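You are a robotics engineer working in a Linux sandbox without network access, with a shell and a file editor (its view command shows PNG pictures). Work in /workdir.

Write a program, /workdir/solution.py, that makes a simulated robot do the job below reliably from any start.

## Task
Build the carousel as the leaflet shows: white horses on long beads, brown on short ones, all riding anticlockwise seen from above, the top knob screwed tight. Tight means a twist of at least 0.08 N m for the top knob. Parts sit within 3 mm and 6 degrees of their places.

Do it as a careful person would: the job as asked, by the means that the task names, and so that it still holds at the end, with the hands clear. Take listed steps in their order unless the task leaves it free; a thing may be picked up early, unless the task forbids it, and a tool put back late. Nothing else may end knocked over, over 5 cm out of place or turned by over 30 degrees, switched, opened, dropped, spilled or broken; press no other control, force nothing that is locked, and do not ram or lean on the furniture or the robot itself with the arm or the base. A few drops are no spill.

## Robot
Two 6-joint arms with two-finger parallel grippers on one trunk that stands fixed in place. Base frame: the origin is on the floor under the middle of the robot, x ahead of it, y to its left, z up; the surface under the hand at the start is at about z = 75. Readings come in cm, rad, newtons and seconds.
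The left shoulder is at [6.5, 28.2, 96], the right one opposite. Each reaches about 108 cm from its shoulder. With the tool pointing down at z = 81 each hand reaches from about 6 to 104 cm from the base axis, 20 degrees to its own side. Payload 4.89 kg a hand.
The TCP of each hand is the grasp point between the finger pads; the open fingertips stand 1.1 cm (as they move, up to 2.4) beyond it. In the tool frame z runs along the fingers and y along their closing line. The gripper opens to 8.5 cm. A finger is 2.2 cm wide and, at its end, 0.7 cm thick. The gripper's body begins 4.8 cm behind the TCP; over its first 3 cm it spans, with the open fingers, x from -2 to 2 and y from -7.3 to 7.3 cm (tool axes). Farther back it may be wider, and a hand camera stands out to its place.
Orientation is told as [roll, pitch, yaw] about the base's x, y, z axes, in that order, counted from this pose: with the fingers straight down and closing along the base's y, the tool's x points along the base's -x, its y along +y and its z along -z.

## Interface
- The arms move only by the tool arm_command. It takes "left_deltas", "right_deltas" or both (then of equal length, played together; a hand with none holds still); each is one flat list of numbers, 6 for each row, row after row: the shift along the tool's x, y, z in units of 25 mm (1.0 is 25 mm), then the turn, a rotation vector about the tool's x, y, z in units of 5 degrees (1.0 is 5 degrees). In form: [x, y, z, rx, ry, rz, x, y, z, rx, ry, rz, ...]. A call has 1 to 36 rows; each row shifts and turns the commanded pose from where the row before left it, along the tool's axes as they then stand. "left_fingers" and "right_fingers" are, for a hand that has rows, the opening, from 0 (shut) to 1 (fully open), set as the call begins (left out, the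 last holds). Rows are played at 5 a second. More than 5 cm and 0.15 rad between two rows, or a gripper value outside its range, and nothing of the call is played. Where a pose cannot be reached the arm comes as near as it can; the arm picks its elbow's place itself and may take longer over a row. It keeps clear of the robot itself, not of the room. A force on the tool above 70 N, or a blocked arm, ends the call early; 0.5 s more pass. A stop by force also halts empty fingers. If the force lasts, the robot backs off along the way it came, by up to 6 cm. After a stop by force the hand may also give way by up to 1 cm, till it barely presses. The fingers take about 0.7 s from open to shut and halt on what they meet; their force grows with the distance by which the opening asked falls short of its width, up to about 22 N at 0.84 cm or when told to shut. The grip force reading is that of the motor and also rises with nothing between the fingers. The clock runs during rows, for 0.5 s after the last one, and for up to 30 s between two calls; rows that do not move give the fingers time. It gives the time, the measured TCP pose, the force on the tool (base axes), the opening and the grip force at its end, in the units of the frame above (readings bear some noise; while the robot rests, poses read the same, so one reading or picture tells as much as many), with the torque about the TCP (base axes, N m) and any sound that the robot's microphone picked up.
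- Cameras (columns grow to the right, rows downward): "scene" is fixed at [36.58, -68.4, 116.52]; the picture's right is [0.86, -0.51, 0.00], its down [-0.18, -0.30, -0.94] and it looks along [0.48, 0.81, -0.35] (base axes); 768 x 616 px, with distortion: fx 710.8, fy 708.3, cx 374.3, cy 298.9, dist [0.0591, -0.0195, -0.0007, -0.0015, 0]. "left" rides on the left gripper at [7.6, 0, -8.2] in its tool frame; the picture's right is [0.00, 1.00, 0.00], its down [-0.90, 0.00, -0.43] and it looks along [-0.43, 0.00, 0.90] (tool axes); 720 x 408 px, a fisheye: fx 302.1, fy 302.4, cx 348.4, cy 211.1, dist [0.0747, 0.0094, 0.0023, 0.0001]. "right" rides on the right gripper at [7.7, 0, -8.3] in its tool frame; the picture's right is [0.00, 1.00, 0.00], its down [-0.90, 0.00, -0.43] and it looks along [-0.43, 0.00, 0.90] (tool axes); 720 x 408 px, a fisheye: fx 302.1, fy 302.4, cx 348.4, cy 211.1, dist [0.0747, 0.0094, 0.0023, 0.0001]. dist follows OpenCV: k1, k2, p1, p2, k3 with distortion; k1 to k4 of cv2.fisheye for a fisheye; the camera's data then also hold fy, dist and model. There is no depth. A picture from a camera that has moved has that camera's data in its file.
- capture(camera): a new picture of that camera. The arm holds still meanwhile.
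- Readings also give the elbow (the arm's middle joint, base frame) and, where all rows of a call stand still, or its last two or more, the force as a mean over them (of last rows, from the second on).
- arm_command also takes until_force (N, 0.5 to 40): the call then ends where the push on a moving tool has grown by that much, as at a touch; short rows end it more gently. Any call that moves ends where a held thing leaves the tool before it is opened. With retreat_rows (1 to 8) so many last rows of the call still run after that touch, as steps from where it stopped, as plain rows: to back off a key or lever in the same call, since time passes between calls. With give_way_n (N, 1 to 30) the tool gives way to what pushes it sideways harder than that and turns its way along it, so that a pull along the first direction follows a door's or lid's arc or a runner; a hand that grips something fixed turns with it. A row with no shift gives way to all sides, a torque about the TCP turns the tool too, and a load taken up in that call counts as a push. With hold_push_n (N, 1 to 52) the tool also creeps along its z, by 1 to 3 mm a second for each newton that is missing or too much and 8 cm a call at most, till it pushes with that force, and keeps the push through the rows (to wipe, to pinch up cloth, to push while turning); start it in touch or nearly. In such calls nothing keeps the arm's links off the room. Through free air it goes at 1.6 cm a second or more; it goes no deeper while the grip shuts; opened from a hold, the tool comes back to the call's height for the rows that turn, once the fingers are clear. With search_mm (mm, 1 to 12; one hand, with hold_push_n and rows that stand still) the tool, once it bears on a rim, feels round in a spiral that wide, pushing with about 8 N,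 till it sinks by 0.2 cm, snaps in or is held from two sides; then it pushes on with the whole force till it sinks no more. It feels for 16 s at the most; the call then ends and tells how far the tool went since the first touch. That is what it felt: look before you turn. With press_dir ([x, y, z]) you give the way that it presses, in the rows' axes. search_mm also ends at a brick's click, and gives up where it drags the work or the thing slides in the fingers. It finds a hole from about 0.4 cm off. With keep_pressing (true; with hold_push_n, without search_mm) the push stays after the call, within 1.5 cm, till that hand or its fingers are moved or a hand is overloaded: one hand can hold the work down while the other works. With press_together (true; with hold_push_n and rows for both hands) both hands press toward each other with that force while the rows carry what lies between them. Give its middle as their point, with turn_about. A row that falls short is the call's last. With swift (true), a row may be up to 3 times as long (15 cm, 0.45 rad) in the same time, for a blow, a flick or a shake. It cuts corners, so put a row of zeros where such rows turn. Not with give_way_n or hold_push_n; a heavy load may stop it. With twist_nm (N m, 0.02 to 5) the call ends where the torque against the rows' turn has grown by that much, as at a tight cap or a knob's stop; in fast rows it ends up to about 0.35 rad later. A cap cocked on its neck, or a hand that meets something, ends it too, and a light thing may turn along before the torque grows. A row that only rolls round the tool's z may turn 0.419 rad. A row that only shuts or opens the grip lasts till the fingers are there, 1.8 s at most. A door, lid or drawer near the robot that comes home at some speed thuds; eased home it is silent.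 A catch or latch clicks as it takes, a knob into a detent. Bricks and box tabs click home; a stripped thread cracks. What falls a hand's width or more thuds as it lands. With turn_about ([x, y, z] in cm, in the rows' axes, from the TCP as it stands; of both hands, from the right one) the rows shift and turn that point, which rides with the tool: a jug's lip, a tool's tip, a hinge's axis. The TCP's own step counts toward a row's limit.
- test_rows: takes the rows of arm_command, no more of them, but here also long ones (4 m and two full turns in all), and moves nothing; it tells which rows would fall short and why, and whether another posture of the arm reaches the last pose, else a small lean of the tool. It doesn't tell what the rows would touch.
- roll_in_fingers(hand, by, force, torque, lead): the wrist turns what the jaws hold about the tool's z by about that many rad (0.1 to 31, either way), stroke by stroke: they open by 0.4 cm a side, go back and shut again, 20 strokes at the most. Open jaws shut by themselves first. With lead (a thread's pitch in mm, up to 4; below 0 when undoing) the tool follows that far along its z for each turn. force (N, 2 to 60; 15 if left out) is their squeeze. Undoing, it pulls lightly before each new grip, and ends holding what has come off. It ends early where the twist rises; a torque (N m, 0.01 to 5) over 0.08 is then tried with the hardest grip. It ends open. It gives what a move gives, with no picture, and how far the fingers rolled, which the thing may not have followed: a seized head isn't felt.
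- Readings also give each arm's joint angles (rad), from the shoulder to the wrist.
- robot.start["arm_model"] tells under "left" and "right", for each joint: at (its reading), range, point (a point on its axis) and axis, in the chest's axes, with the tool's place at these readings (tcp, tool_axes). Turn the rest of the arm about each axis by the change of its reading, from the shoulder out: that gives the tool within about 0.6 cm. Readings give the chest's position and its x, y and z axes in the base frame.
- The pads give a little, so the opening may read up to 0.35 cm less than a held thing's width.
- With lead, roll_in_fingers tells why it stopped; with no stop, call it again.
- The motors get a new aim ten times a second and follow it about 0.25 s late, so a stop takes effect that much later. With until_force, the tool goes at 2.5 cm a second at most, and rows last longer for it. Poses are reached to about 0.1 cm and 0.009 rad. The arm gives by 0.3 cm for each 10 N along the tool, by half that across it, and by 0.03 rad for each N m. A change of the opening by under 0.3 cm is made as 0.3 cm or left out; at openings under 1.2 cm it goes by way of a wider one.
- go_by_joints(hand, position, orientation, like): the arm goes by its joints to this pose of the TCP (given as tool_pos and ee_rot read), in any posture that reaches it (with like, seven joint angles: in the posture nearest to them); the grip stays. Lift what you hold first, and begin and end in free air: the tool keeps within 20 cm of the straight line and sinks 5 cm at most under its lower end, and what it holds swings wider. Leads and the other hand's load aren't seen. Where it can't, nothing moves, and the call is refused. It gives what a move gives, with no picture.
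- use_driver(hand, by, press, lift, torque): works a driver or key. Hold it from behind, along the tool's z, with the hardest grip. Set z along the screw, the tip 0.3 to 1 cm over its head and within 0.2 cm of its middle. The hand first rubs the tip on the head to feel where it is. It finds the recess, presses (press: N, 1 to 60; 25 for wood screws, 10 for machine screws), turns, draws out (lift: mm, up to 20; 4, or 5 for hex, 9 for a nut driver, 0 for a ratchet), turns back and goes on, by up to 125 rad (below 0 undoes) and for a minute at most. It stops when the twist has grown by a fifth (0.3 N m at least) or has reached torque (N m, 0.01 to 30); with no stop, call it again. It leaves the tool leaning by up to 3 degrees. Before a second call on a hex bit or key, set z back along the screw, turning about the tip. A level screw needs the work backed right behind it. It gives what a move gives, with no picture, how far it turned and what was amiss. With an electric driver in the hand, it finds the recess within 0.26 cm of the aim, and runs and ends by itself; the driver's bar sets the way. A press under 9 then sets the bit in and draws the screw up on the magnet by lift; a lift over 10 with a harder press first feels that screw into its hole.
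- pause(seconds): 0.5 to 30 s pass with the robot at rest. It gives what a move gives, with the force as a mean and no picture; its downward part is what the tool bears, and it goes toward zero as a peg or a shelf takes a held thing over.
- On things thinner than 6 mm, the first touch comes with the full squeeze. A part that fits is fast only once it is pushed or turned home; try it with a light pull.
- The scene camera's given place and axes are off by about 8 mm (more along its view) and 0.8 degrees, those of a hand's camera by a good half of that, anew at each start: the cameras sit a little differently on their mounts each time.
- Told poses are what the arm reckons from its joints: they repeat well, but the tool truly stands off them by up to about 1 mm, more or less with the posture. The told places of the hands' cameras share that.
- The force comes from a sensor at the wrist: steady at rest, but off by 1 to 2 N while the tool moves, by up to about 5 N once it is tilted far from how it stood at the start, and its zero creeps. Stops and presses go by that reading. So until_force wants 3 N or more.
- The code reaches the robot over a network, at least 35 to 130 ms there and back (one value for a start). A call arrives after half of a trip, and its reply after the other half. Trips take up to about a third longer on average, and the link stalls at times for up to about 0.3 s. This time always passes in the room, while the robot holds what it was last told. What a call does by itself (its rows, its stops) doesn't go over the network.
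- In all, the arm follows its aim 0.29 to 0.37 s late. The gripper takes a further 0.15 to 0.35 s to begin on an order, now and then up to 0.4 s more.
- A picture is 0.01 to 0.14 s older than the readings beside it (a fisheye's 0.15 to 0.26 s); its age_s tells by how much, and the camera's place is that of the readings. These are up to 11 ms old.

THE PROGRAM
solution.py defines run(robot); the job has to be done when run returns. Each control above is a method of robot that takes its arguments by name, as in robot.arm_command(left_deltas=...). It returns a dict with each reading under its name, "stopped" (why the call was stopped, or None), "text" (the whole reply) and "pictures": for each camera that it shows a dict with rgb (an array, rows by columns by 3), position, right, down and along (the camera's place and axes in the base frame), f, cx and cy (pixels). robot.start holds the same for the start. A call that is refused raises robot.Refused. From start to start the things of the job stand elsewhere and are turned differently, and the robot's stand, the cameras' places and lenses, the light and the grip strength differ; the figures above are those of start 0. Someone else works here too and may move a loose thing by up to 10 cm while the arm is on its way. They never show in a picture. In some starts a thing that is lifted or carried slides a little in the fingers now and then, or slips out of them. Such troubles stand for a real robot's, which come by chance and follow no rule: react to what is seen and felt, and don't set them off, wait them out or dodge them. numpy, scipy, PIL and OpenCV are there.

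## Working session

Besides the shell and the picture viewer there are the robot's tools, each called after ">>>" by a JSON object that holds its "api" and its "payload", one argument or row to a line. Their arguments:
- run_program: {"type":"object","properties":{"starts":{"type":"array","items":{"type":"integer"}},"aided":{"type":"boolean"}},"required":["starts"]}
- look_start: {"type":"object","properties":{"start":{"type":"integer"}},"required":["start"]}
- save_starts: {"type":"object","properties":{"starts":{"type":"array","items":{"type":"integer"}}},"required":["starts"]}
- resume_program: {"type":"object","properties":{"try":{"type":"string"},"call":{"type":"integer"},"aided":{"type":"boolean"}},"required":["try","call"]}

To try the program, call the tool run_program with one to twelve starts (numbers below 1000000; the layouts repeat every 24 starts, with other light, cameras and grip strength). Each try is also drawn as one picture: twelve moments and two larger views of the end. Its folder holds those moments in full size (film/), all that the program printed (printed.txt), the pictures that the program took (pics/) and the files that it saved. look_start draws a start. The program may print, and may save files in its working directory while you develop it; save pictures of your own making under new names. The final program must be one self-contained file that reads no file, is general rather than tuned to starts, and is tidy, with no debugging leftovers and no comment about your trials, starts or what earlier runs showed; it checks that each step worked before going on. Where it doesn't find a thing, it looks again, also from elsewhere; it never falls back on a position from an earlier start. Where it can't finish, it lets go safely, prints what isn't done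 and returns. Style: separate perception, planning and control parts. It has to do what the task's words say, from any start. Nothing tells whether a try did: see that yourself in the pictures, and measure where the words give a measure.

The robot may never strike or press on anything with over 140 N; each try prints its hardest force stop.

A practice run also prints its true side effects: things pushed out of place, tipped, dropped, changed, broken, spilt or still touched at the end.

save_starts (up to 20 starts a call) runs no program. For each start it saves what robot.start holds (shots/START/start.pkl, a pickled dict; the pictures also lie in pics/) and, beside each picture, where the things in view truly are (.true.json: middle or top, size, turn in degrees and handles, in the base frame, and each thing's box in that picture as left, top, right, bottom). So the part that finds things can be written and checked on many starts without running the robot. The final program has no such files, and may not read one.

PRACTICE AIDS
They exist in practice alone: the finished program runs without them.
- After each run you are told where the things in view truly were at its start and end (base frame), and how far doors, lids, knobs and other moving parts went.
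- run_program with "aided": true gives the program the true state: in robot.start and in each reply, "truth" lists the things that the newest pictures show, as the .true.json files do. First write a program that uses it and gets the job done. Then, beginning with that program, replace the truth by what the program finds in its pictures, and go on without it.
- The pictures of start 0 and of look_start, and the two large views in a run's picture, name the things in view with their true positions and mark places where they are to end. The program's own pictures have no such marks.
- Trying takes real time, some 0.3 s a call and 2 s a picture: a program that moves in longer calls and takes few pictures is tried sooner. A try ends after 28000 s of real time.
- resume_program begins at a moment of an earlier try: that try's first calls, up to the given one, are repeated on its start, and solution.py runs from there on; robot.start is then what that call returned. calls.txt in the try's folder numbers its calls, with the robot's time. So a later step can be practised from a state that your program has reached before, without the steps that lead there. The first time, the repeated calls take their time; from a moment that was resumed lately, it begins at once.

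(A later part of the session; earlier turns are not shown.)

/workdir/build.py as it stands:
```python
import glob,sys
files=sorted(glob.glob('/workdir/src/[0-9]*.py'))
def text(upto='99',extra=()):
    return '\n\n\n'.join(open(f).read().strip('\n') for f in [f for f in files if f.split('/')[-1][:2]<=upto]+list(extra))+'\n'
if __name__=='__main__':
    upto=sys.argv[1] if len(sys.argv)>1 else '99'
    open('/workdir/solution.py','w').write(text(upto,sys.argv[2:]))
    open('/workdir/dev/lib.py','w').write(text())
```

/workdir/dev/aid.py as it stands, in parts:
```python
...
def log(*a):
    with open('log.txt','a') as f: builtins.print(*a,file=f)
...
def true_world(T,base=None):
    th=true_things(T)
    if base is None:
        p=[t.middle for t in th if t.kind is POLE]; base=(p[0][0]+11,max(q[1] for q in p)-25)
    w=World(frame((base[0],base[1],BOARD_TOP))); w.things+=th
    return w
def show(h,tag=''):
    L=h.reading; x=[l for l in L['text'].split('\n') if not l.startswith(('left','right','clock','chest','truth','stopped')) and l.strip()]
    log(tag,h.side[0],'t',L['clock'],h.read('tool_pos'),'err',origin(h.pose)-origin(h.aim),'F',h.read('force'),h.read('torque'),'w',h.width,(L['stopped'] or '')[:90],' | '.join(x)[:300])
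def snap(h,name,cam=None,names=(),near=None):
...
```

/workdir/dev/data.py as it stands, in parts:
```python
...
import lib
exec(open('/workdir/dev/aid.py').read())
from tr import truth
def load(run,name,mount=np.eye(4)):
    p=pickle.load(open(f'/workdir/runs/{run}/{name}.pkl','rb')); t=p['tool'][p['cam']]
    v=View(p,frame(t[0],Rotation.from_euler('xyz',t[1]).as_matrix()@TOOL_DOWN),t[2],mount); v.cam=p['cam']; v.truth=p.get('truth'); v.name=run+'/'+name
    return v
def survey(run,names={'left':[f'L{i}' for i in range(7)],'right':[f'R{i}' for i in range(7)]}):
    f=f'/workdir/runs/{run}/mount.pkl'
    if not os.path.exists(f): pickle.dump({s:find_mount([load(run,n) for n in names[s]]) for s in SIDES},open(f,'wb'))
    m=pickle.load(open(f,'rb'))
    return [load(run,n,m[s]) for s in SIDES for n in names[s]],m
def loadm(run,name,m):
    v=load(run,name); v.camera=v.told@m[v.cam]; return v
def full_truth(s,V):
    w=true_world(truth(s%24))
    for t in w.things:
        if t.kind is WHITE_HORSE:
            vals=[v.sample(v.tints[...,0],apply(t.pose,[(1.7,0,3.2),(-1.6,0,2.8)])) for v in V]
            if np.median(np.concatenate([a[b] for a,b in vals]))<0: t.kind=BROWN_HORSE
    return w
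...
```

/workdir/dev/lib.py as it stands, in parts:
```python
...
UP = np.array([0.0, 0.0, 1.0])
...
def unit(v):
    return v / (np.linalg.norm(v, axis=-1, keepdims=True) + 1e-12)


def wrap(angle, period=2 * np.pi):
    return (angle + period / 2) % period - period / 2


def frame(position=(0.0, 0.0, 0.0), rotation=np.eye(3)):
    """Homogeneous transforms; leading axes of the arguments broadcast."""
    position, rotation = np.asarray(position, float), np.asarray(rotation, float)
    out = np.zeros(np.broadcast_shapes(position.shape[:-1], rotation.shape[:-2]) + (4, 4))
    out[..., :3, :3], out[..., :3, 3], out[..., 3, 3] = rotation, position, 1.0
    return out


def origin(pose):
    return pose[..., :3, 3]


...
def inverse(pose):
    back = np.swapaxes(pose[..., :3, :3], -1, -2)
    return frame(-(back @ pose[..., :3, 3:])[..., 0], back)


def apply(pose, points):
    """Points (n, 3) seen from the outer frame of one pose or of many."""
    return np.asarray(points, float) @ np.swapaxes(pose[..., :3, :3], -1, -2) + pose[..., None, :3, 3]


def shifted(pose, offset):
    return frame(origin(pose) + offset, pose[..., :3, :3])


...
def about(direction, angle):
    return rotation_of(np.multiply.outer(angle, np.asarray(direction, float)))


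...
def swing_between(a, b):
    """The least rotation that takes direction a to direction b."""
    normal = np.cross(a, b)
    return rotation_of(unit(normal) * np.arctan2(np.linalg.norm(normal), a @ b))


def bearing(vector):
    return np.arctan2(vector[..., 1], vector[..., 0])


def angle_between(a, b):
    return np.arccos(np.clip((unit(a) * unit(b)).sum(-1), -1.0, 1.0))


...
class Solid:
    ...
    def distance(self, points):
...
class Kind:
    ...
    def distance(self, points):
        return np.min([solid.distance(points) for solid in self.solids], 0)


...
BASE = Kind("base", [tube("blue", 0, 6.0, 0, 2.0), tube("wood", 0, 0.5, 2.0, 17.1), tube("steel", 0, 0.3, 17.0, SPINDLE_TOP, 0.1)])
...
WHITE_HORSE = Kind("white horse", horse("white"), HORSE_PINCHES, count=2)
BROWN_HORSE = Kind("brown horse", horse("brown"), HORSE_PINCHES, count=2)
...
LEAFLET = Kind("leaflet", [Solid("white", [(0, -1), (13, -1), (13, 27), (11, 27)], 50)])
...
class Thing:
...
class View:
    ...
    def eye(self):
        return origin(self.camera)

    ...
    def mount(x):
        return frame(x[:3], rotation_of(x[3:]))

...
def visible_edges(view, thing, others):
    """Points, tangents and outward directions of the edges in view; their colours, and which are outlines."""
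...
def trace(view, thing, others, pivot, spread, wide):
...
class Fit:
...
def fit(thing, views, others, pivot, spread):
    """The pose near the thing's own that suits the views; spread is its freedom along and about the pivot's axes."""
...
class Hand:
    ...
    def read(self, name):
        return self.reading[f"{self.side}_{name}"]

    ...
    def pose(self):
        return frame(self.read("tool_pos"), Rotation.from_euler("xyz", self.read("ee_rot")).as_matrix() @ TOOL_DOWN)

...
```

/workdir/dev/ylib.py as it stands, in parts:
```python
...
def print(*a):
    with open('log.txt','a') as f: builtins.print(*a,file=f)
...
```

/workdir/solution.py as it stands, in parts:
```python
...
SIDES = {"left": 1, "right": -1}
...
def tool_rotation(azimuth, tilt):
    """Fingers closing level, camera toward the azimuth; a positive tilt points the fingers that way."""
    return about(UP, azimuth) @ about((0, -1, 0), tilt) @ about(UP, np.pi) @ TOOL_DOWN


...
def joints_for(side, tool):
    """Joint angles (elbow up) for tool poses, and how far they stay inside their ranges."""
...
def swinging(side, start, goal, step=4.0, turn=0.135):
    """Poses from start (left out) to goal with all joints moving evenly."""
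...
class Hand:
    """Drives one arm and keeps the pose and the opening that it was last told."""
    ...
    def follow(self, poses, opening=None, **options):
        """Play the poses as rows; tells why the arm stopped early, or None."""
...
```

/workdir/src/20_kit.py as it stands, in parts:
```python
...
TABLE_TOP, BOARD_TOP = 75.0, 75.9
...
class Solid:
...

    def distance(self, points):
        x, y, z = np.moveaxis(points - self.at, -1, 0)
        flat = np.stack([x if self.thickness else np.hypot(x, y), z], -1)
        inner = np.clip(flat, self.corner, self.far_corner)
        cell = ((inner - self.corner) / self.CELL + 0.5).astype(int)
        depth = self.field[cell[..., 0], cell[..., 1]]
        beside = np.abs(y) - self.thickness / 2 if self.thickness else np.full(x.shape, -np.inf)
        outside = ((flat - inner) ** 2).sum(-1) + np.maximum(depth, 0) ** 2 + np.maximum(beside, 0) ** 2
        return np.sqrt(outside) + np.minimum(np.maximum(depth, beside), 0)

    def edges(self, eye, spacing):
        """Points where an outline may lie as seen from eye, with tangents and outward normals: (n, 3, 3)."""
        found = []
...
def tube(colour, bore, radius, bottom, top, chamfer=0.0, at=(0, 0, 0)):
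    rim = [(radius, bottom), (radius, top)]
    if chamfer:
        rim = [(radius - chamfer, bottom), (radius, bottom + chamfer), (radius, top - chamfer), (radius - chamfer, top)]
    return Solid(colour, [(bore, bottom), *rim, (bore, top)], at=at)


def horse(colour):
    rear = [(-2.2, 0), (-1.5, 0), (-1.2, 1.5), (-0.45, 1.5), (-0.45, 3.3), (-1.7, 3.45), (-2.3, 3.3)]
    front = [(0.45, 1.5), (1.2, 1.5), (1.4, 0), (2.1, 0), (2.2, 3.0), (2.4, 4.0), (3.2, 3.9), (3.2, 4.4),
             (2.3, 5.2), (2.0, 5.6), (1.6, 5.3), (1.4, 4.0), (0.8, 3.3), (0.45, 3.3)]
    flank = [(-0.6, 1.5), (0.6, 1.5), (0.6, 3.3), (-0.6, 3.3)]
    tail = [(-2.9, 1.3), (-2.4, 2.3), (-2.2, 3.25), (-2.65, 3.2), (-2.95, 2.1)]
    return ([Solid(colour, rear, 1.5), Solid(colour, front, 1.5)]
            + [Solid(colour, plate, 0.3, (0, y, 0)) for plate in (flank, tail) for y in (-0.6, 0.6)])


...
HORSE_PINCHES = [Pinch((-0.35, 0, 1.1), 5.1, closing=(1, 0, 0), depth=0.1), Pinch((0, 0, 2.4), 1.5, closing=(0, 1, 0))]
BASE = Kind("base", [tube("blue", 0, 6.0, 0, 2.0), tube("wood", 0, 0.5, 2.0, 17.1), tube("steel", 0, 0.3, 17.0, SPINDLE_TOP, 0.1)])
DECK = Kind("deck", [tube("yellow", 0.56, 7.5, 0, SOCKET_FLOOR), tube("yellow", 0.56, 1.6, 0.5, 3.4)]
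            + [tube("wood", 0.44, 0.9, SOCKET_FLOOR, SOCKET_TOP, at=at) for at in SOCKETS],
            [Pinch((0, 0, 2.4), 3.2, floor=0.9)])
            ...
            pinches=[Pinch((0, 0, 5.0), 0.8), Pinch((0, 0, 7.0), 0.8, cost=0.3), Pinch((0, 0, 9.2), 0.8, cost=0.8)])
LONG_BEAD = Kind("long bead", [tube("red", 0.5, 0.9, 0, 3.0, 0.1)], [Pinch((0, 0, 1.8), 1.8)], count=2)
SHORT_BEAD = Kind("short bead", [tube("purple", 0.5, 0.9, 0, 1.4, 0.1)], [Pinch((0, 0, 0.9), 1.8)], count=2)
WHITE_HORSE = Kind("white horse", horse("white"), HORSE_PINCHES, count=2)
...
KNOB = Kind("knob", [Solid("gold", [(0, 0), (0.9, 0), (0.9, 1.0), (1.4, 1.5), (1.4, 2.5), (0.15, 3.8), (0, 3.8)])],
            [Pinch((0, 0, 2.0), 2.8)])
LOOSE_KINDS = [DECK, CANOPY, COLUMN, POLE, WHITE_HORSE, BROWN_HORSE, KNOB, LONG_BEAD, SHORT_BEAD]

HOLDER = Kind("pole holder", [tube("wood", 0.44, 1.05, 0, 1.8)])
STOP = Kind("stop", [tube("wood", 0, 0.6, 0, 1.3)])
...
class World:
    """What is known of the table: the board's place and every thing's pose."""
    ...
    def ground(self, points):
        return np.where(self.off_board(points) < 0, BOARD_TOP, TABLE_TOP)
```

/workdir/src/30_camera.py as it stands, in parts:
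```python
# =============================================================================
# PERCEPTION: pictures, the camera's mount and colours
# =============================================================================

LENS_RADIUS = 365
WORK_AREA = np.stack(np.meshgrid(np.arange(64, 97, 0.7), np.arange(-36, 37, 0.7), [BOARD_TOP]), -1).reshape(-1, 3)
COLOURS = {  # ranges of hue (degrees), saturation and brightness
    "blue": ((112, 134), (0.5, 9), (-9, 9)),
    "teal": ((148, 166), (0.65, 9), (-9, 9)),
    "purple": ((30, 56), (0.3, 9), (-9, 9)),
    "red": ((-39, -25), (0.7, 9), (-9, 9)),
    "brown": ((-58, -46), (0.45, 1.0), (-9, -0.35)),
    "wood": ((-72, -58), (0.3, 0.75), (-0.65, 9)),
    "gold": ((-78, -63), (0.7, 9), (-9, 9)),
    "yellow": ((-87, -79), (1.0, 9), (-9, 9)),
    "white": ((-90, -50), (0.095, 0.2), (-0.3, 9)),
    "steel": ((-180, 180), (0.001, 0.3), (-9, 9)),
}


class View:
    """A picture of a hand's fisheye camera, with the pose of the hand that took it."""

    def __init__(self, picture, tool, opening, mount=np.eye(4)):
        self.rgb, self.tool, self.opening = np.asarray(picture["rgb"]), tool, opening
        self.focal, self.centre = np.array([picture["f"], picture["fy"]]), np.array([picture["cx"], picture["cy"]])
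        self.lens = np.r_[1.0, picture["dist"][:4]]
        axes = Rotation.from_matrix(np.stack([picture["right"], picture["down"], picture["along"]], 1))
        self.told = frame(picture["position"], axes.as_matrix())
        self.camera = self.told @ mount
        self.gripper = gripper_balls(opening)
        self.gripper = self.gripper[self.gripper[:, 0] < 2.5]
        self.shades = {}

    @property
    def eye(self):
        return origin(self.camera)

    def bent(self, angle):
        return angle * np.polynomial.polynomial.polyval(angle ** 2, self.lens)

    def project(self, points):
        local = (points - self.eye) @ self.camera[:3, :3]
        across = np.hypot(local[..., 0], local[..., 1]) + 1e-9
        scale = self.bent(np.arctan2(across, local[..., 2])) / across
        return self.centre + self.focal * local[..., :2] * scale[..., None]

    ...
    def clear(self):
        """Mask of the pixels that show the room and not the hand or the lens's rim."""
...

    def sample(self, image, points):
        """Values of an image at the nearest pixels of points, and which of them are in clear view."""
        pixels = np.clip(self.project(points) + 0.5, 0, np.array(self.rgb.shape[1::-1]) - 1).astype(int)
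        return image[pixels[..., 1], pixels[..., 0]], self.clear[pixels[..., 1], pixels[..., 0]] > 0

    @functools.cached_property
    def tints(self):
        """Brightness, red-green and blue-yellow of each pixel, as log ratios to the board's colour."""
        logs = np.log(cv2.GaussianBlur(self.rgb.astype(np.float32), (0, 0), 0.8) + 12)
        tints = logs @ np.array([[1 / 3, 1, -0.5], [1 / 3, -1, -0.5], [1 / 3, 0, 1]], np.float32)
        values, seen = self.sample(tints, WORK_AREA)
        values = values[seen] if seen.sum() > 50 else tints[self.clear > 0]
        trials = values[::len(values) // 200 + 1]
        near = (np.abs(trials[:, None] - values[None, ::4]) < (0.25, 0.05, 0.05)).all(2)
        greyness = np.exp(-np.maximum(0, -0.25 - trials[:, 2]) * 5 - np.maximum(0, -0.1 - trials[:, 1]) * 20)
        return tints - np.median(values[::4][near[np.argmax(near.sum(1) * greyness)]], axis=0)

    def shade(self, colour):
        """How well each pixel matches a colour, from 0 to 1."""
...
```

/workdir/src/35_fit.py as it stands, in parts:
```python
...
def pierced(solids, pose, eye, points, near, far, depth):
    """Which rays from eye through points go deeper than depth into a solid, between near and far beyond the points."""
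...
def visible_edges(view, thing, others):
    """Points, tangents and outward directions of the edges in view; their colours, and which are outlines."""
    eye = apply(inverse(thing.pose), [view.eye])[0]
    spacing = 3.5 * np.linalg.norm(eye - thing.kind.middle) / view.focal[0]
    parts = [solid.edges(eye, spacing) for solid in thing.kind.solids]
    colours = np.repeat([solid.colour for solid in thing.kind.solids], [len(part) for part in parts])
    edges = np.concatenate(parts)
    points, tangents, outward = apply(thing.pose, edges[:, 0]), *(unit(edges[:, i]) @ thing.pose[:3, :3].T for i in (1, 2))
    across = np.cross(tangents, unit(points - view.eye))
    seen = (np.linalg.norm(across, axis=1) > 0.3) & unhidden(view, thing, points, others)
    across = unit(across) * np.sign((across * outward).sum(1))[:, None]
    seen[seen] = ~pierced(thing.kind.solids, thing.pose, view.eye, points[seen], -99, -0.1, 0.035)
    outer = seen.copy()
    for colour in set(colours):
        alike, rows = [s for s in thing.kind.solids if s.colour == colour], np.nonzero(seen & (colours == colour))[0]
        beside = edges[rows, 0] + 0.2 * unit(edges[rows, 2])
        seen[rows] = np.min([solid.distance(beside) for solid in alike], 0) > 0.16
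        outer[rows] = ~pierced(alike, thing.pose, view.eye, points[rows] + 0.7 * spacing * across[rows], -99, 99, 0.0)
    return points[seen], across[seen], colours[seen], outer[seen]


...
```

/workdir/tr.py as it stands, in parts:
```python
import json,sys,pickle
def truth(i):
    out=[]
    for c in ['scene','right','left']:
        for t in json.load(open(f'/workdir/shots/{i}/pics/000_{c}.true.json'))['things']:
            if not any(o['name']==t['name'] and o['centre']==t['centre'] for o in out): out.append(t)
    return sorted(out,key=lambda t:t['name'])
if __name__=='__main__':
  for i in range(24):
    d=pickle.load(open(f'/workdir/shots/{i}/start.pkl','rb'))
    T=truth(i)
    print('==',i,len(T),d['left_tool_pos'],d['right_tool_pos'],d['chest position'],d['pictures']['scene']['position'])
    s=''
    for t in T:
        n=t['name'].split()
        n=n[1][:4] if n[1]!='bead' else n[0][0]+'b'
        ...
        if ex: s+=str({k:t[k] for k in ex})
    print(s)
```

View /workdir/v/a.png

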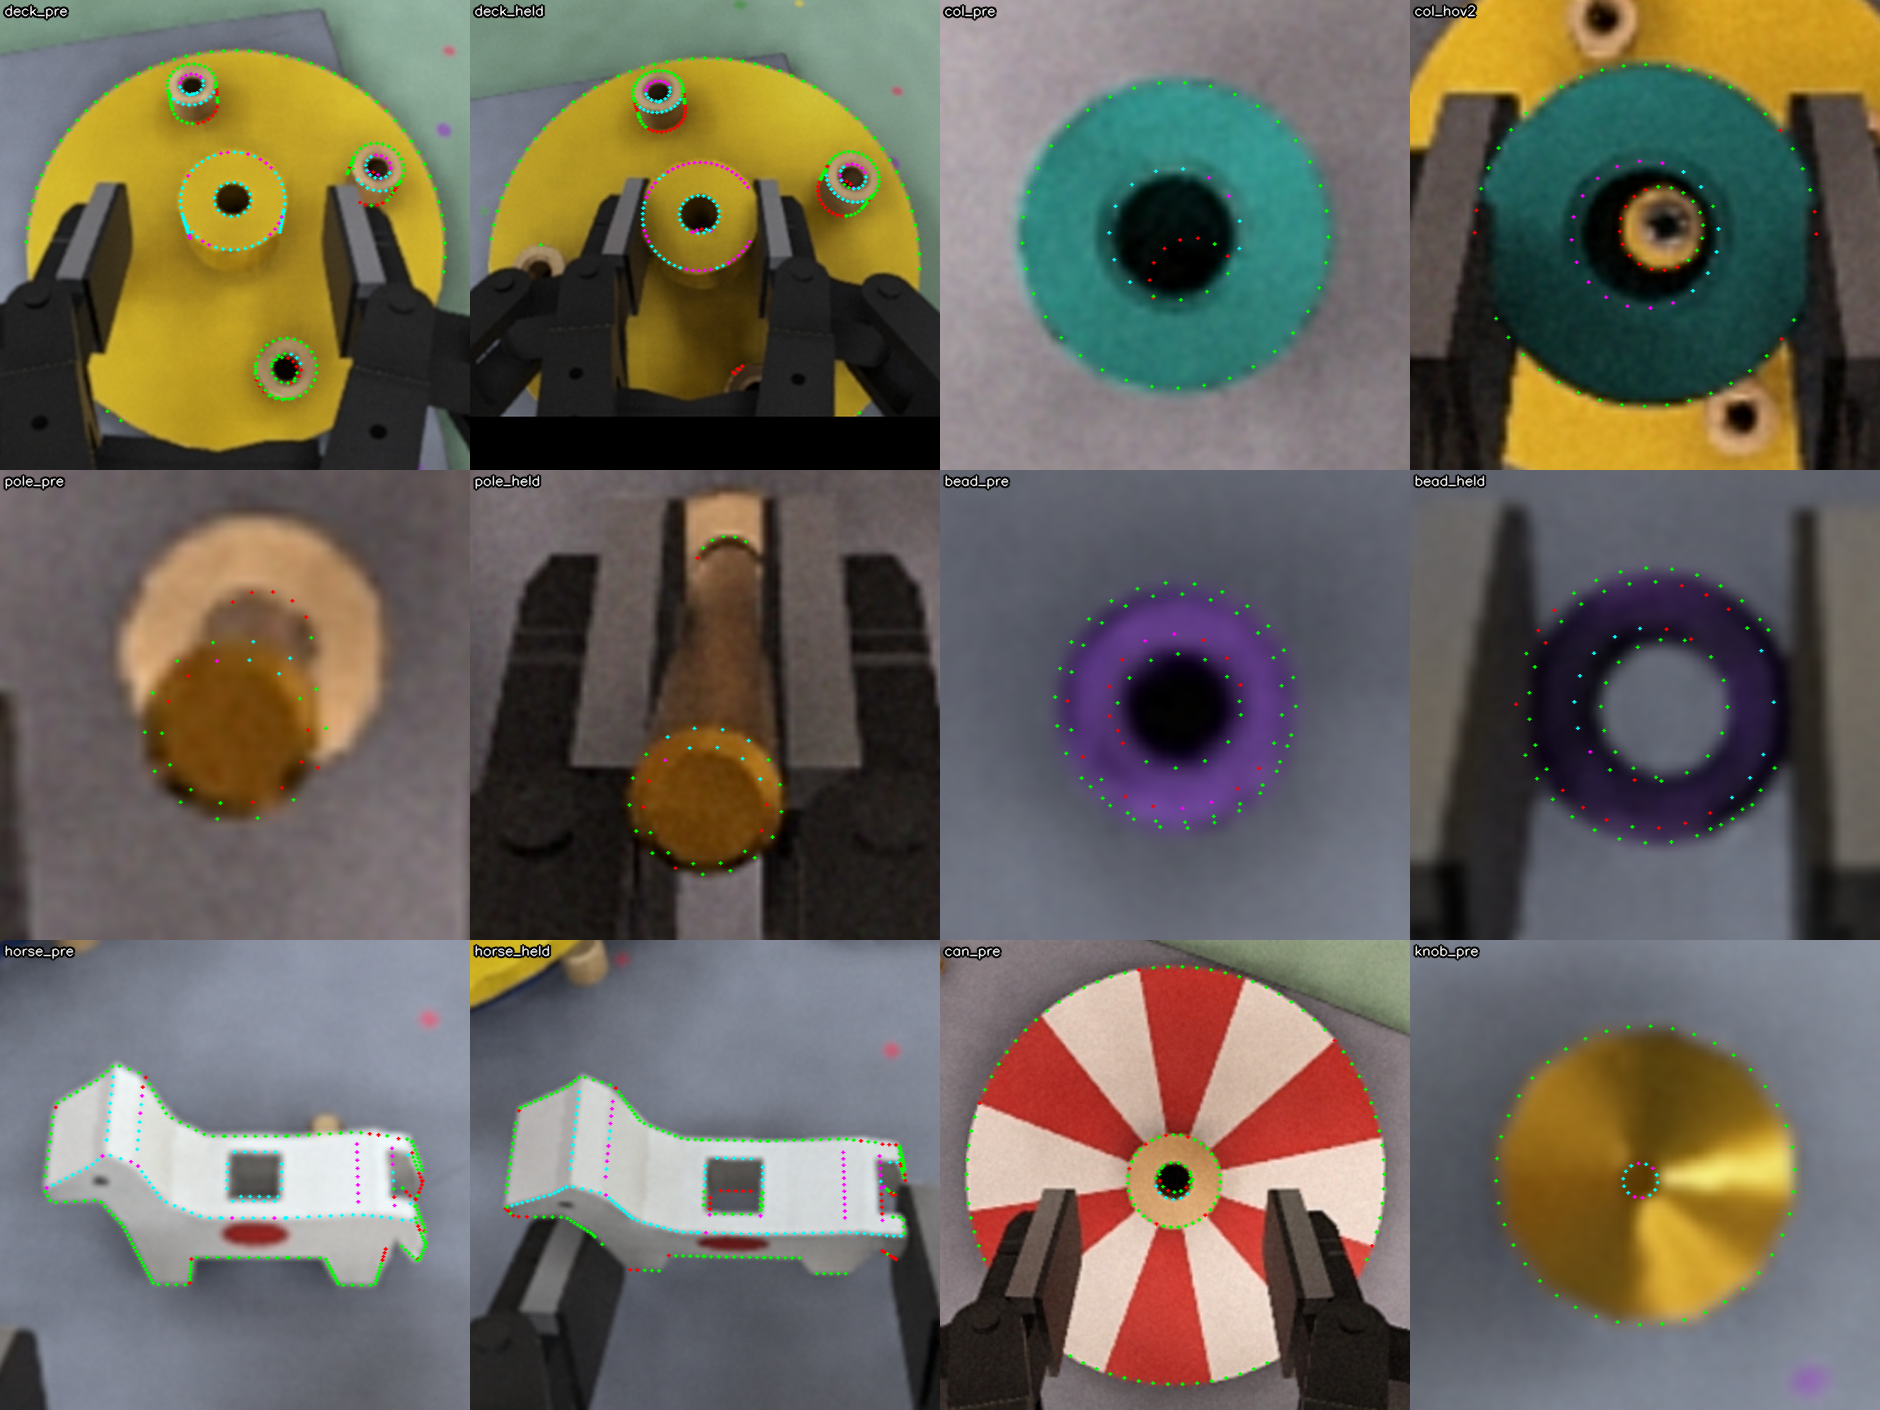

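```bash
cd /workdir && cat > dev/f2.py <<'E'
from data import *
import collections
m=pickle.load(open('/workdir/runs/005_start0/mount.pkl','rb'))
V=[loadm('005_start0',os.path.basename(f)[:-4],m) for f in sorted(glob.glob('/workdir/runs/005_start0/[BGHKLR]*.pkl'))]
W=full_truth(0,V)
jobs=[(v,W) for v in V]
for run in ('006','007','008'):
    for f in sorted(glob.glob(f'/workdir/runs/{run}_start0/*_*.pkl')):
        n=os.path.basename(f)[:-4]
        if n.endswith('_s'): continue
        v=loadm(run+'_start0',n,m); w=true_world(v.truth,(85,4.5))
        for t in w.things:
            if t.kind is WHITE_HORSE and any(o.kind is BROWN_HORSE and np.linalg.norm(o.middle-t.middle)<1 for o in W.things): t.kind=BROWN_HORSE
        jobs.append((v,w))
rows=collections.defaultdict(list)
for v,w in jobs:
    for t in w.things:
        if t.kind in(LEAFLET,) or getattr(t,'t',{}).get('tilt',0)>.6: continue
        d=np.linalg.norm(t.middle-v.eye)
        if d>27: continue
        if not t.loose and t.kind is not BASE: 
            f=Fit(t.pose,1,99); f=fit(t,[v],w.things,frame(t.middle),np.array([.15,.15,0,0,0,0]))
        else: f=fit(t,[v],w.things,frame(t.middle),np.array([.15,.15,0,0,0,.01]))
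        if f.seen<15 or f.support<.4: continue
        th=Thing(t.kind,f.pose); oth=[o for o in w.things if o is not t]
        pts,ac,col,outer=visible_edges(v,th,oth); lib_tr=trace(v,th,oth,np.eye(4),np.array([.06,.06,.06,0,0,0]),True)
        sc=lib_tr.weights*np.exp(-.5*(lib_tr.offsets/2.5)**2); k=sc.argmax(1); i=np.arange(len(k)); off=lib_tr.offsets[i,k]; wt=sc[i,k]
        pull=lib_tr.levers[:,:3]/.06@th.pose[:3,:3]; loc=apply(inverse(th.pose),pts)
        kk=WHITE_HORSE if t.kind is BROWN_HORSE else t.kind
        rows[kk]+=[(l,p,o,x) for l,p,o,x in zip(loc,pull,off,wt) if x>.1]
for kind,R in rows.items():
    L,P,O,Wt=map(np.array,zip(*R)); print('==',kind.name,len(L))
    own=np.argmin([np.abs(s.distance(L)) for s in kind.solids],0); done=[]
    for si,s in enumerate(kind.solids):
        key=s.profile.tobytes()
        if key in done: continue
        done.append(key); A=[];b=[];ww=[]; n=len(s.profile)
        for sj,s2 in enumerate(kind.solids):
          if s2.profile.tobytes()!=key: continue
          for l,p,o,x in zip(L[own==sj]-s2.at,P[own==sj],O[own==sj],Wt[own==sj]):
            if s.thickness: q=l[[0,2]]; g=p[[0,2]]
            else: r=np.hypot(*l[:2]); q=np.array([r,l[2]]); g=np.array([p[:2]@l[:2]/r,p[2]])
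            a=s.profile; run=np.roll(a,-1,0)-a; u=np.clip(((q-a)*run).sum(1)/((run**2).sum(1)+1e-9),0,1); j=np.argmin(np.linalg.norm(a+u[:,None]*run-q,axis=1))
            row=np.zeros(2*n+1); row[2*j:2*j+2]+=g*(1-u[j]); j2=(j+1)%n; row[2*j2:2*j2+2]+=g*u[j]
            if s.thickness and abs(abs(l[1]+s2.at[1])-.75)<.02: row[-1]=p[1]*np.sign(l[1]+s2.at[1])
            A.append(row); b.append(o); ww.append(x)
        if not A: continue
        A,b,ww=np.array(A),np.array(b),np.array(ww); x=np.zeros(A.shape[1])
        for it in range(8):
            w2=ww/(1+((A@x-b)/.6)**2); x=np.linalg.solve(A.T@(A*w2[:,None])+np.eye(len(x))*150,A.T@(w2*b))
        print('  ',s.colour,len(b),' '.join('(%.2f,%.2f)'%tuple(p)+('>(%.2f,%.2f)'%tuple(p+d) if np.abs(d).max()>.012 else '') for p,d in zip(s.profile,x[:-1].reshape(-1,2))),'dy %.3f'%x[-1])
E
cd dev && time python f2.py
```

```text
== peg 306
   wood 306 (0.00,0.00) (0.40,0.00)>(0.37,-0.02) (0.40,0.90)>(0.37,0.85) (0.00,0.90) dy 0.000
== long bead 572
   red 572 (0.50,0.00) (0.80,0.00)>(0.76,-0.00) (0.90,0.10)>(0.87,0.10) (0.90,2.90) (0.80,3.00)>(0.82,2.97) (0.50,3.00)>(0.53,3.04) dy 0.000
== knob 428
   gold 428 (0.00,0.00) (0.90,0.00)>(0.89,-0.09) (0.90,1.00) (1.40,1.50)>(1.37,1.49) (1.40,2.50)>(1.38,2.52) (0.15,3.80)>(0.17,3.77) (0.00,3.80) dy 0.000
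== white horse 8805
   white 2128 (-2.20,0.00)>(-2.23,0.03) (-1.50,0.00)>(-1.49,0.01) (-1.20,1.50)>(-1.16,1.50) (-0.45,1.50) (-0.45,3.30)>(-0.44,3.28) (-1.70,3.45)>(-1.76,3.45) (-2.30,3.30)>(-2.23,3.41) dy 0.008
   white 4636 (0.45,1.50) (1.20,1.50)>(1.14,1.49) (1.40,0.00)>(1.39,0.02) (2.10,0.00)>(2.09,0.02) (2.20,3.00) (2.40,4.00) (3.20,3.90)>(3.18,3.88) (3.20,4.40)>(3.20,4.39) (2.30,5.20) (2.00,5.60) (1.60,5.30)>(1.67,5.21) (1.40,4.00)>(1.35,3.93) (0.80,3.30) (0.45,3.30)>(0.42,3.30) dy 0.004
   white 858 (-0.60,1.50) (0.60,1.50) (0.60,3.30) (-0.60,3.30) dy 0.012
   white 1183 (-2.90,1.30)>(-2.91,1.23) (-2.40,2.30)>(-2.43,2.32) (-2.20,3.25)>(-2.22,3.39) (-2.65,3.20)>(-2.62,3.24) (-2.95,2.10)>(-2.92,2.13) dy 0.003
== pole 2936
   gold 2936 (0.00,0.00) (0.32,0.00) (0.40,0.08)>(0.37,0.07) (0.40,10.52) (0.32,10.60) (0.00,10.60) dy 0.000
== short bead 1376
   purple 1376 (0.50,0.00)>(0.46,-0.00) (0.80,0.00)>(0.78,0.01) (0.90,0.10)>(0.88,0.12) (0.90,1.30)>(0.89,1.26) (0.80,1.40)>(0.86,1.32) (0.50,1.40)>(0.48,1.37) dy 0.000
== stop 189
   wood 189 (0.00,0.00) (0.60,0.00)>(0.58,-0.03) (0.60,1.30)>(0.58,1.28) (0.00,1.30) dy 0.000
== base 2329
   blue 462 (0.00,0.00) (6.00,0.00)>(5.97,0.00) (6.00,2.00)>(5.98,1.83) (0.00,2.00)>(-0.06,2.06) dy 0.000
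   wood 1302 (0.00,2.00) (0.50,2.00) (0.50,17.10) (0.00,17.10) dy 0.000
   steel 565 (0.00,17.00) (0.20,17.00) (0.30,17.10) (0.30,18.10) (0.20,18.20)>(0.20,18.22) (0.00,18.20) dy 0.000
== pole holder 1336
   wood 1336 (0.44,0.00) (1.05,0.00)>(1.00,-0.13) (1.05,1.80)>(1.01,1.79) (0.44,1.80)>(0.43,1.82) dy 0.000
== rails 2898
   wood 1306 (-1.40,0.00)>(-1.38,-0.06) (-0.80,0.00)>(-0.81,-0.02) (-0.80,0.60)>(-0.81,0.63) (-1.40,0.60)>(-1.39,0.62) dy 0.000
   wood 1592 (0.80,0.00)>(0.84,-0.10) (1.40,0.00)>(1.37,0.09) (1.40,0.60)>(1.38,0.62) (0.80,0.60)>(0.80,0.62) dy -0.000
== canopy 961
   striped 590 (1.40,1.20) (7.50,1.20) (7.50,0.00) (7.70,0.00)>(7.69,-0.06) (7.70,1.30)>(7.70,1.36) (1.40,2.85)>(1.42,2.86) dy 0.000
   wood 371 (0.56,1.20)>(0.57,1.20) (1.40,1.20) (1.40,4.35)>(1.43,4.30) (0.56,4.35)>(0.54,4.36) dy 0.000
== column 2095
   teal 2095 (0.58,0.00)>(0.60,0.00) (1.35,0.00)>(1.35,0.05) (1.35,8.40)>(1.37,8.43) (0.58,8.40)>(0.55,8.31) dy 0.000
== deck 5453
   yellow 2284 (0.56,0.00)>(0.54,-0.00) (7.50,0.00)>(7.46,-0.01) (7.50,0.80)>(7.48,0.77) (0.56,0.80)>(0.58,0.94) dy 0.000
   yellow 754 (0.56,0.50) (1.60,0.50)>(1.62,0.50) (1.60,3.40)>(1.65,3.49) (0.56,3.40)>(0.53,3.45) dy 0.000
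   wood 2415 (0.44,0.80) (0.90,0.80) (0.90,2.20)>(0.88,2.18) (0.44,2.20)>(0.40,2.06) dy 0.000
real	0m23.075s
user	0m33.689s
sys	0m1.285s
```

```bash
cd /workdir && python - <<'E'
from tr import truth
for i in range(24):
    for t in truth(i):
        if t['tilt']>2.5: print(i,t['name'],t['centre'],t['size'],t['yaw'],t['tilt'],t['foot_top_z'])
E
```

```text
1 top knob [64.7, -29.8, 77.3] [2.8, 2.8, 3.8] -100.0 90 [75.9, 78.7]
3 top knob [64.2, -30.8, 77.3] [2.8, 2.8, 3.8] -73.0 90 [75.9, 78.7]
7 carousel horse [98.5, 7.0, 75.7] [6.1, 1.5, 5.6] -118.0 90 [75.0, 76.5]
7 short bead [97.1, -17.2, 75.8] [1.8, 1.8, 1.4] 96.0 90 [74.7, 77.0]
9 top knob [64.4, -36.5, 77.3] [2.8, 2.8, 3.8] -5.0 90 [75.9, 78.7]
11 carousel horse [100.6, 2.9, 78.2] [6.1, 1.5, 5.6] -71.0 14 [74.7, 81.7]
14 long bead [101.8, -2.5, 75.8] [1.8, 1.8, 3.0] 98.0 90 [74.7, 77.0]
17 carousel horse [94.8, -15.6, 78.2] [6.1, 1.5, 5.6] 3.0 14 [74.7, 81.7]
19 carousel horse [95.8, 8.1, 78.2] [6.1, 1.5, 5.6] 21.0 14 [74.7, 81.7]
19 top knob [64.4, -27.7, 77.3] [2.8, 2.8, 3.8] -160.0 90 [75.9, 78.7]
20 carousel horse [98.2, 17.1, 75.7] [6.1, 1.5, 5.6] -102.0 90 [75.0, 76.5]
20 short bead [96.8, -5.6, 75.8] [1.8, 1.8, 1.4] 84.0 90 [74.7, 77.0]
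21 top knob [69.9, -24.3, 77.3] [2.8, 2.8, 3.8] -168.0 90 [75.9, 78.7]
22 carousel horse [103.4, -14.7, 75.7] [6.1, 1.5, 5.6] -136.0 90 [75.0, 76.5]
23 top knob [64.9, -32.0, 77.3] [2.8, 2.8, 3.8] -168.0 90 [75.9, 78.7]
```

```bash
cd /workdir && python - <<'E'
s=open('src/20_kit.py').read()
s=s.replace('''    rear = [(-2.2, 0), (-1.5, 0), (-1.2, 1.5), (-0.45, 1.5), (-0.45, 3.3), (-1.7, 3.45), (-2.3, 3.3)]
    front = [(0.45, 1.5), (1.2, 1.5), (1.4, 0), (2.1, 0), (2.2, 3.0), (2.4, 4.0), (3.2, 3.9), (3.2, 4.4),
             (2.3, 5.2), (2.0, 5.6), (1.6, 5.3), (1.4, 4.0), (0.8, 3.3), (0.45, 3.3)]''','''    rear = [(-2.22, 0), (-1.5, 0), (-1.15, 1.5), (-0.44, 1.5), (-0.44, 3.3), (-1.8, 3.45), (-2.22, 3.4)]
    front = [(0.44, 1.5), (1.15, 1.5), (1.4, 0), (2.1, 0), (2.2, 3.0), (2.4, 4.0), (3.2, 3.9), (3.2, 4.4),
             (2.3, 5.2), (2.0, 5.6), (1.67, 5.2), (1.35, 3.93), (0.8, 3.3), (0.44, 3.3)]''')
s=s.replace("tail = [(-2.9, 1.3), (-2.4, 2.3), (-2.2, 3.25), (-2.65, 3.2), (-2.95, 2.1)]","tail = [(-2.9, 1.25), (-2.43, 2.3), (-2.1, 3.4), (-2.62, 3.25), (-2.92, 2.1)]")
s=s.replace('''[tube("blue", 0, 6.0, 0, 2.0), tube("wood", 0, 0.5, 2.0, 17.1)''','''[tube("blue", 0, 6.0, 0, 1.85), tube("wood", 0, 0.5, 2.0, 17.1)''')
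s=s.replace('tube("wood", 0.44, 1.05, 0, 1.8)','tube("wood", 0.44, 1.0, 0, 1.8)')
s=s.replace('tube("red", 0.5, 0.9, 0, 3.0, 0.1)','tube("red", 0.48, 0.9, 0, 3.0, 0.07)').replace('tube("purple", 0.5, 0.9, 0, 1.4, 0.1)','tube("purple", 0.48, 0.9, 0, 1.4, 0.07)')
s=s.replace('''    def distance(self, points):
        return np.min([solid.distance(points) for solid in self.solids], 0)
''','''    def distance(self, points):
        return np.min([solid.distance(points) for solid in self.solids], 0)

    def resting(self, yaws):
        """Poses in which the part can rest on level ground, with its middle over the origin."""
        stances = [frame(-self.middle * (1, 1, 0))] * (1 if self.round else len(yaws))
        turns = about(UP, yaws[:len(stances)])
        for roll in [] if self.high[0] > 4 else [np.pi / 2] if self.round else [np.pi / 2, -np.pi / 2]:
            stances += [frame(self.high[1] * UP, about((1, 0, 0), roll)) @ frame(-self.middle)] * len(yaws)
            turns = np.concatenate([turns, about(UP, yaws)])
        return frame(rotation=turns) @ np.array(stances)
''')
open('src/20_kit.py','w').write(s)

s=open('src/35_fit.py').read()
s=s.replace('''        outer[rows] = ~pierced(alike, thing.pose, view.eye, points[rows] + 0.7 * spacing * across[rows], -99, 99, 0.0)
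''','''        close, far = (pierced(alike, thing.pose, view.eye, points[rows] + gap * across[rows], -99, 99, 0.0)
                      for gap in (0.035, 0.7 * spacing))
        outer[rows] = ~far
        seen[rows] &= far | ~close
''')
open('src/35_fit.py','w').write(s)

s=open('src/30_camera.py').read()
s=s.replace('''    def sample(self, image, points):
        """Values of an image at the nearest pixels of points, and which of them are in clear view."""
        pixels = np.clip(self.project(points) + 0.5, 0, np.array(self.rgb.shape[1::-1]) - 1).astype(int)
        return image[pixels[..., 1], pixels[..., 0]], self.clear[pixels[..., 1], pixels[..., 0]] > 0
''','''    def lookup(self, points):
        """Flat indices of the pixels nearest to points, and which of them are in clear view."""
        pixels = np.clip(self.project(points) + 0.5, 0, np.array(self.rgb.shape[1::-1]) - 1).astype(np.int32)
        index = pixels[..., 1] * self.rgb.shape[1] + pixels[..., 0]
        return index, self.clear.ravel()[index] > 0
''')
s=s.replace('''        values, seen = self.sample(tints, WORK_AREA)
        values = values[seen] if''','''        index, seen = self.lookup(WORK_AREA)
        values = tints.reshape(-1, 3)[index[seen]] if''')
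open('src/30_camera.py','w').write(s)

open('src/40_find.py','w').write('''# =============================================================================
# PERCEPTION: finding parts anywhere on the table
# =============================================================================

HULL_CELL = 0.3
HULL_HEIGHTS = np.array([0.25, 0.6, 0.95, 1.3, 1.8, 2.3, 2.8, 3.3, 3.9, 4.5, 5.1])
TABLE_AREA = (np.array([-27.0, -50.0]), np.array([17.5, 50.0]))
BASE_AREA = (np.array([-20.0, -28.0]), np.array([20.0, 28.0]))
ON_GROUND = np.array([0.3, 0.3, 0.02, 0.005, 0.005, 0.08])
PROPPED = np.array([0.35, 0.35, 0.25, 0.1, 0.1, 0.12])


class Hull:
    """A grid of cells over the ground, and how far the views agree that each has a colour."""

    def __init__(self, world, views, area):
        spans = [np.arange(low, high, HULL_CELL) for low, high in zip(*area)]
        self.ground = apply(world.board, np.stack(np.meshgrid(*spans, [0.0], indexing="ij"), -1)[:, :, 0])
        self.ground[..., 2] = world.ground(self.ground)
        cells = self.ground + HULL_HEIGHTS[:, None, None, None] * UP
        self.views, self.lookups = views, [view.lookup(cells) for view in views]
        self.witnesses = np.sum([seen for _, seen in self.lookups], 0, np.float32) + 0.6

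    def candidates(self, kind, count):
        """For the places where the part's shape fills its colour best: a score and the likeliest poses."""
        full = (sum(view.shade(kind.colour).ravel()[index] * seen for view, (index, seen) in zip(self.views, self.lookups))
                / self.witnesses) ** 2
        span = np.arange(-int(kind.radius / HULL_CELL) - 3, int(kind.radius / HULL_CELL) + 4) * HULL_CELL
        cells = np.stack(np.meshgrid(HULL_HEIGHTS, span, span, indexing="ij"), -1)[..., [1, 2, 0]]
        poses, scores = kind.resting(np.radians(np.arange(0, 360, 15))), []
        for pose in poses:
            local = apply(inverse(pose), cells)
            depth = np.min([solid.distance(local) for solid in kind.solids if solid.colour == kind.colour], 0)
            inside, shell = depth < 0.03, (depth > 0.4) & (depth < 0.9)
            kernel = (inside / inside.sum() - shell / shell.sum()).astype(np.float32)
            scores.append(sum(cv2.filter2D(layer, -1, k, borderType=cv2.BORDER_CONSTANT) for layer, k in zip(full, kernel) if k.any()))
        scores = np.array(scores)
        best, found = scores.max(0), []
        for _ in range(count):
            i, j = np.unravel_index(best.argmax(), best.shape)
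            if best[i, j] < 0.04:
                break
            near = np.s_[max(0, i - 4):i + 5, max(0, j - 4):j + 5]
            local = scores[:, near[0], near[1]].reshape(len(poses), -1)
            options = shifted(poses, self.ground[near].reshape(-1, 3)[local.argmax(1)])[np.argsort(-local.max(1))]
            found.append((best[i, j], options[:(local.max(1) > 0.7 * best[i, j]).sum()]))
            best[np.linalg.norm(self.ground - self.ground[i, j], axis=2) < max(1.5, 0.6 * kind.radius)] = 0
        return found


def unlike(kind, poses, most):
    """The first few poses that differ clearly from one another."""
    kept = []
    for pose in poses:
        same = [abs(pose[:3, 2] @ other[:3, 2]) > 0.8 if kind.round and kind is not KNOB else
                pose[:3, 2] @ other[:3, 2] > 0.8 and (kind.round or pose[:3, 0] @ other[:3, 0] > 0.8) for other in kept]
        if not any(same):
            kept.append(pose)
    return kept[:most]


def best_views(views, thing, count=5):
    """The nearest views that have a thing in their clear part."""
    showing = [view for view in views if view.lookup(thing.middle[None])[1][0]]
    return sorted(showing, key=lambda view: np.linalg.norm(view.eye - thing.middle))[:count]


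def levelled(world, thing):
    """The resting pose next to a thing's pose, or None if it is propped up."""
    poses = thing.kind.resting(np.radians(np.arange(0, 360, 90)))
    down = poses[np.argmax(poses[:, 2, :3] @ thing.pose[2, :3])]
    rotation = thing.pose[:3, :3]
    top = down[2, :3] if thing.upright or not thing.kind.round else unit(thing.pose[2, :3] * (1, 1, 0))
    middle = thing.middle * (1, 1, 0) + UP * (world.ground(thing.middle[None])[0] + apply(down, [thing.kind.middle])[0, 2])
    if angle_between(rotation @ top, UP) > 0.09 or abs(middle[2] - thing.middle[2]) > 0.35:
        return None
    rotation = swing_between(rotation @ top, UP) @ rotation
    return frame(middle - rotation @ thing.kind.middle, rotation)


def measure_loose(world, thing, views):
    """Fit a part that stands, lies or leans near its pose."""
    views = best_views(views, thing)
    result = fit(thing, views, world.things, frame(thing.middle), PROPPED)
    level = levelled(world, Thing(thing.kind, result.pose))
    if level is not None:
        result = fit(Thing(thing.kind, level), views, [t for t in world.things if t is not thing], frame(thing.middle), ON_GROUND)
    return result


def overlap(a, b):
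    cells = np.stack(np.meshgrid(*np.linspace(a.kind.low, a.kind.high, 9).T), -1).reshape(-1, 3)
    return (b.distance(apply(a.pose, cells[a.kind.distance(cells) < 0.05])) < -0.1).mean() > 0.12


def find_parts(world, views, kinds):
    """Add to the world those parts of these kinds that it lacks and that the views show."""
    hull = Hull(world, views, TABLE_AREA)
    for kind in kinds:
        lacking = kind.count - sum(thing.kind is kind for thing in world.things)
        rated = []
        for score, poses in hull.candidates(kind, kind.count + 3) if lacking else ():
            if len(rated) >= lacking and score < 0.4 * sorted(r[1] for r in rated)[-lacking]:
                break
            things = [Thing(kind, pose) for pose in unlike(kind, poses, 3)]
            if not any(overlap(things[0], other) for other in world.things if other.kind.pinches):
                result = max((measure_loose(world, thing, views) for thing in things), key=lambda r: r.support)
                log("   cand", kind.name, round(float(score), 2), round(result.support, 2), result.seen, Thing(kind, result.pose).middle)  # DEV
                if result.support > 0.35:
                    rated.append((result.support + score, score, Thing(kind, result.pose)))
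        for _, _, thing in sorted(rated, key=lambda r: -r[0]):
            if lacking and not any(overlap(thing, other) for other in world.things if other.kind.pinches):
                world.things.append(thing)
                lacking -= 1


def find_board(views):
    """A world that holds the base and the board's fixtures, or None if the base isn't seen."""
    guess = World(frame((85.0, 0.0, BOARD_TOP)))
    for _, poses in Hull(guess, views, BASE_AREA).candidates(BASE, 2):
        base = Thing(BASE, poses[0])
        result = fit(base, best_views(views, base, 8), [], base.pose, np.array([0.4, 0.4, 0, 0, 0, 0]))
        if result.support > 0.35:
            return World(result.pose)
    return None
''')
s=open('build.py').read()
s=s.replace('''    return '\\n\\n\\n'.join(''','''    return ('\\n\\n\\n'.join(''').replace("+list(extra))+'\\n'","+list(extra))+'\\n')")
open('build.py','w').write(s)
s=open('dev/data.py').read()
s=s.replace("exec(open('/workdir/dev/aid.py').read())","exec(open('/workdir/dev/aid.py').read())\nlib.log=lambda *a:None\ndef _sample(v,im,p):\n    i,ok=v.lookup(p); return im.reshape(-1,*im.shape[2:])[i],ok\nView.sample=_sample")
open('dev/data.py','w').write(s)
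E
python build.py; cat > dev/f3.py <<'E'
from data import *
verbose=len(sys.argv)>2
if verbose: lib.log=print
for s in map(int,sys.argv[1].split(',')):
    V,m=survey(f'004_start{s}'); T=full_truth(s,V); V=[v for i,v in enumerate(V) if i%7 in(0,1,2,6)]
    t0=time.time(); w=find_board(V); t1=time.time(); find_parts(w,V,LOOSE_KINDS)
    print('==',s,'base',10*(w.centre-T.centre),'%.1f %.1f s'%(t1-t0,time.time()-t1),sum(t.loose for t in w.things),sum(t.loose for t in T.things))
    out=''
    for t in T.things:
        if not t.loose: continue
        c=[o for o in w.things if o.kind is t.kind]
        if not c: out+=' MISSING '+t.kind.name; continue
        o=min(c,key=lambda o:np.linalg.norm(o.middle-t.middle)); d=10*np.linalg.norm(o.middle-t.middle); tilt=np.degrees(np.arccos(min(1,o.pose[2,2])))
        out+=' %s:%.1f'%(t.kind.name[:2]+t.kind.name.split()[-1][0],d)+('/y%.0f'%wrap(np.degrees(bearing(o.pose[:3,0]))-t.t['yaw']-45*(t.kind is DECK),90 if t.kind is DECK else 360) if not t.kind.round or t.kind is DECK else '')+('/T%.0f(%d)'%(tilt,t.t['tilt']) if tilt>2 or t.t['tilt']>2 else '')
    print(out)
E
cd dev && python f3.py 7 v
```

```text
   cand deck 0.26 0.34 846 [86.48 22.16 78.24]
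   cand deck 0.07 0.05 861 [87.77 27.22 77.6 ]
   cand deck 0.07 0.04 945 [91.16 19.7  77.6 ]
   cand deck 0.06 0.05 785 [82.06 20.96 77.6 ]
   cand canopy 0.1 0.78 502 [ 86.65 -33.11  78.1 ]
   cand canopy 0.08 0.07 389 [99.82  6.71 77.17]
   cand canopy 0.07 0.04 398 [ 98.01 -11.36  77.18]
   cand canopy 0.05 0.07 456 [ 81.74 -31.29  78.08]
   cand column 0.41 0.72 224 [70.36 11.04 79.75]
   cand pole 0.44 0.8 184 [74.02 14.74 81.19]
   cand pole 0.35 0.67 265 [74.06  9.84 81.2 ]
   cand pole 0.34 0.85 174 [74.   19.71 81.2 ]
   cand pole 0.28 0.67 245 [74.04  4.88 81.2 ]
   cand pole 0.26 0.14 193 [ 74.11 -35.36  81.2 ]
   cand pole 0.23 0.1 224 [82.65 25.37 81.2 ]
   cand pole 0.22 0.11 312 [90.52 18.14 81.2 ]
   cand white horse 0.47 0.15 351 [101.88  21.33  77.88]
   cand white horse 0.43 0.15 349 [101.89  21.36  77.9 ]
   cand white horse 0.43 0.19 274 [101.5   10.22  77.66]
   cand white horse 0.42 0.71 242 [ 68.04 -17.54  78.71]
   cand white horse 0.4 0.2 242 [101.18 -12.52  75.75]
   cand brown horse 0.44 0.57 273 [ 70.77 -10.4   78.71]
   cand brown horse 0.3 0.82 141 [ 67.41 -23.95  79.15]
   cand brown horse 0.23 0.17 282 [72.81 -7.79 78.7 ]
   cand brown horse 0.21 0.2 269 [ 71.08 -12.34  78.92]
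   cand brown horse 0.18 0.17 235 [ 72.29 -11.38  78.7 ]
   cand knob 0.45 0.81 95 [ 74.09 -36.55  78.18]
   cand knob 0.42 0.25 157 [90.47 18.85 78.22]
   cand knob 0.4 0.35 140 [82.88 26.31 78.2 ]
   cand knob 0.33 0.31 195 [83.36 18.78 77.3 ]
   cand long bead 0.5 0.89 160 [ 96.25 -12.85  76.51]
   cand long bead 0.38 0.96 47 [ 65.4  -33.07  77.94]
   cand short bead 0.44 0.57 125 [89.36  4.89 76.79]
   cand short bead 0.39 0.94 129 [ 97.07 -17.25  76.02]
== 7 base [ 0.09 -0.44  0.  ] 0.5 20.5 s 14 16
 MISSING deck whh:1.5/y-0 brh:4.7/y0 whh:392.4/y151/T0(90) brh:1.2/y0 pop:2.1 pop:2.4 pop:3.5 pop:3.8 coc:4.9 lob:0.8 lob:5.5/T2(0) shb:2.3/T84(90) shb:2.0/T90(0) cac:1.9 knk:4.0
```

```bash
cd /workdir && cat > dev/e10.py <<'E'
SURVEY=[((68,22,106),170,0),((76,24,101),80,0),((74,28,101),-10,25),((88,24,100),-15,40),((82,7,101),-25,40)]
def sp(side,p,az,tilt):
    g=SIDES[side]; return frame(np.array(p)*(1,g,1),tool_rotation(np.radians(az)*g,np.radians(tilt)))
def run(robot):
    H={s:Hand(robot,s) for s in SIDES}
    for s,h in H.items(): h.follow(swinging(s,h.aim,sp(s,(58,34,108),170,0)))
    for s,h in H.items():
        for i,p in enumerate(SURVEY):
            h.follow(swinging(s,h.aim,sp(s,*p))); snap(h,s[0].upper()+str(i))
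        h.follow(swinging(s,h.aim,sp(s,(56,34,108),-28,28)))
E
python build.py 99 dev/aid.py dev/e10.py && python - <<'E'
import sys; sys.path[:0]=['/workdir']
from solution import *
for p in SURVEY+[((56,34,108),-28,28),((58,34,108),170,0)]:
    T=sp('left',*p); print(p,*joints_for('left',T), apply(T,[(7.6,0,-8.2)]), T[:3,:3]@(-.43,0,.9))
E
python dev/fake.py 3
```

```text
((68, 22, 106), 170, 0) [ 0.1   0.36  1.35  1.71  1.57 -0.07] 1.0541810815369623 [[ 60.52  23.32 114.2 ]] [ 0.42 -0.07 -0.9 ]
((76, 24, 101), 80, 0) [ 0.07  0.56  1.19  1.75  1.57 -1.68] 0.8915076697406226 [[ 77.32  31.48 109.2 ]] [-0.07 -0.42 -0.9 ]
((74, 28, 101), -10, 25) [-0.02  0.32  1.71  2.46  1.49  2.96] 0.05542509486003944 [[ 77.37  27.41 111.64]] [-0.01  0.   -1.  ]
((88, 24, 100), -15, 40) [0.01 0.62 1.44 2.74 1.41 2.95] 0.07411678185662662 [[ 88.53  23.86 111.17]] [ 0.24 -0.06 -0.97]
((82, 7, 101), -25, 40) [0.23 0.6  1.44 2.73 1.44 2.98] 0.035467712814959196 [[ 82.5    6.77 112.17]] [ 0.23 -0.11 -0.97]
((56, 34, 108), -28, 28) [-0.27 -0.21  2.09  2.24  1.24  2.44] 0.5797321664660502 [[ 58.53  32.66 118.81]] [ 0.04 -0.02 -1.  ]
((58, 34, 108), 170, 0) [-0.1   0.05  1.68  1.73  1.57 -0.28] 1.0204829312169352 [[ 50.52  35.32 116.2 ]] [ 0.42 -0.07 -0.9 ]
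```

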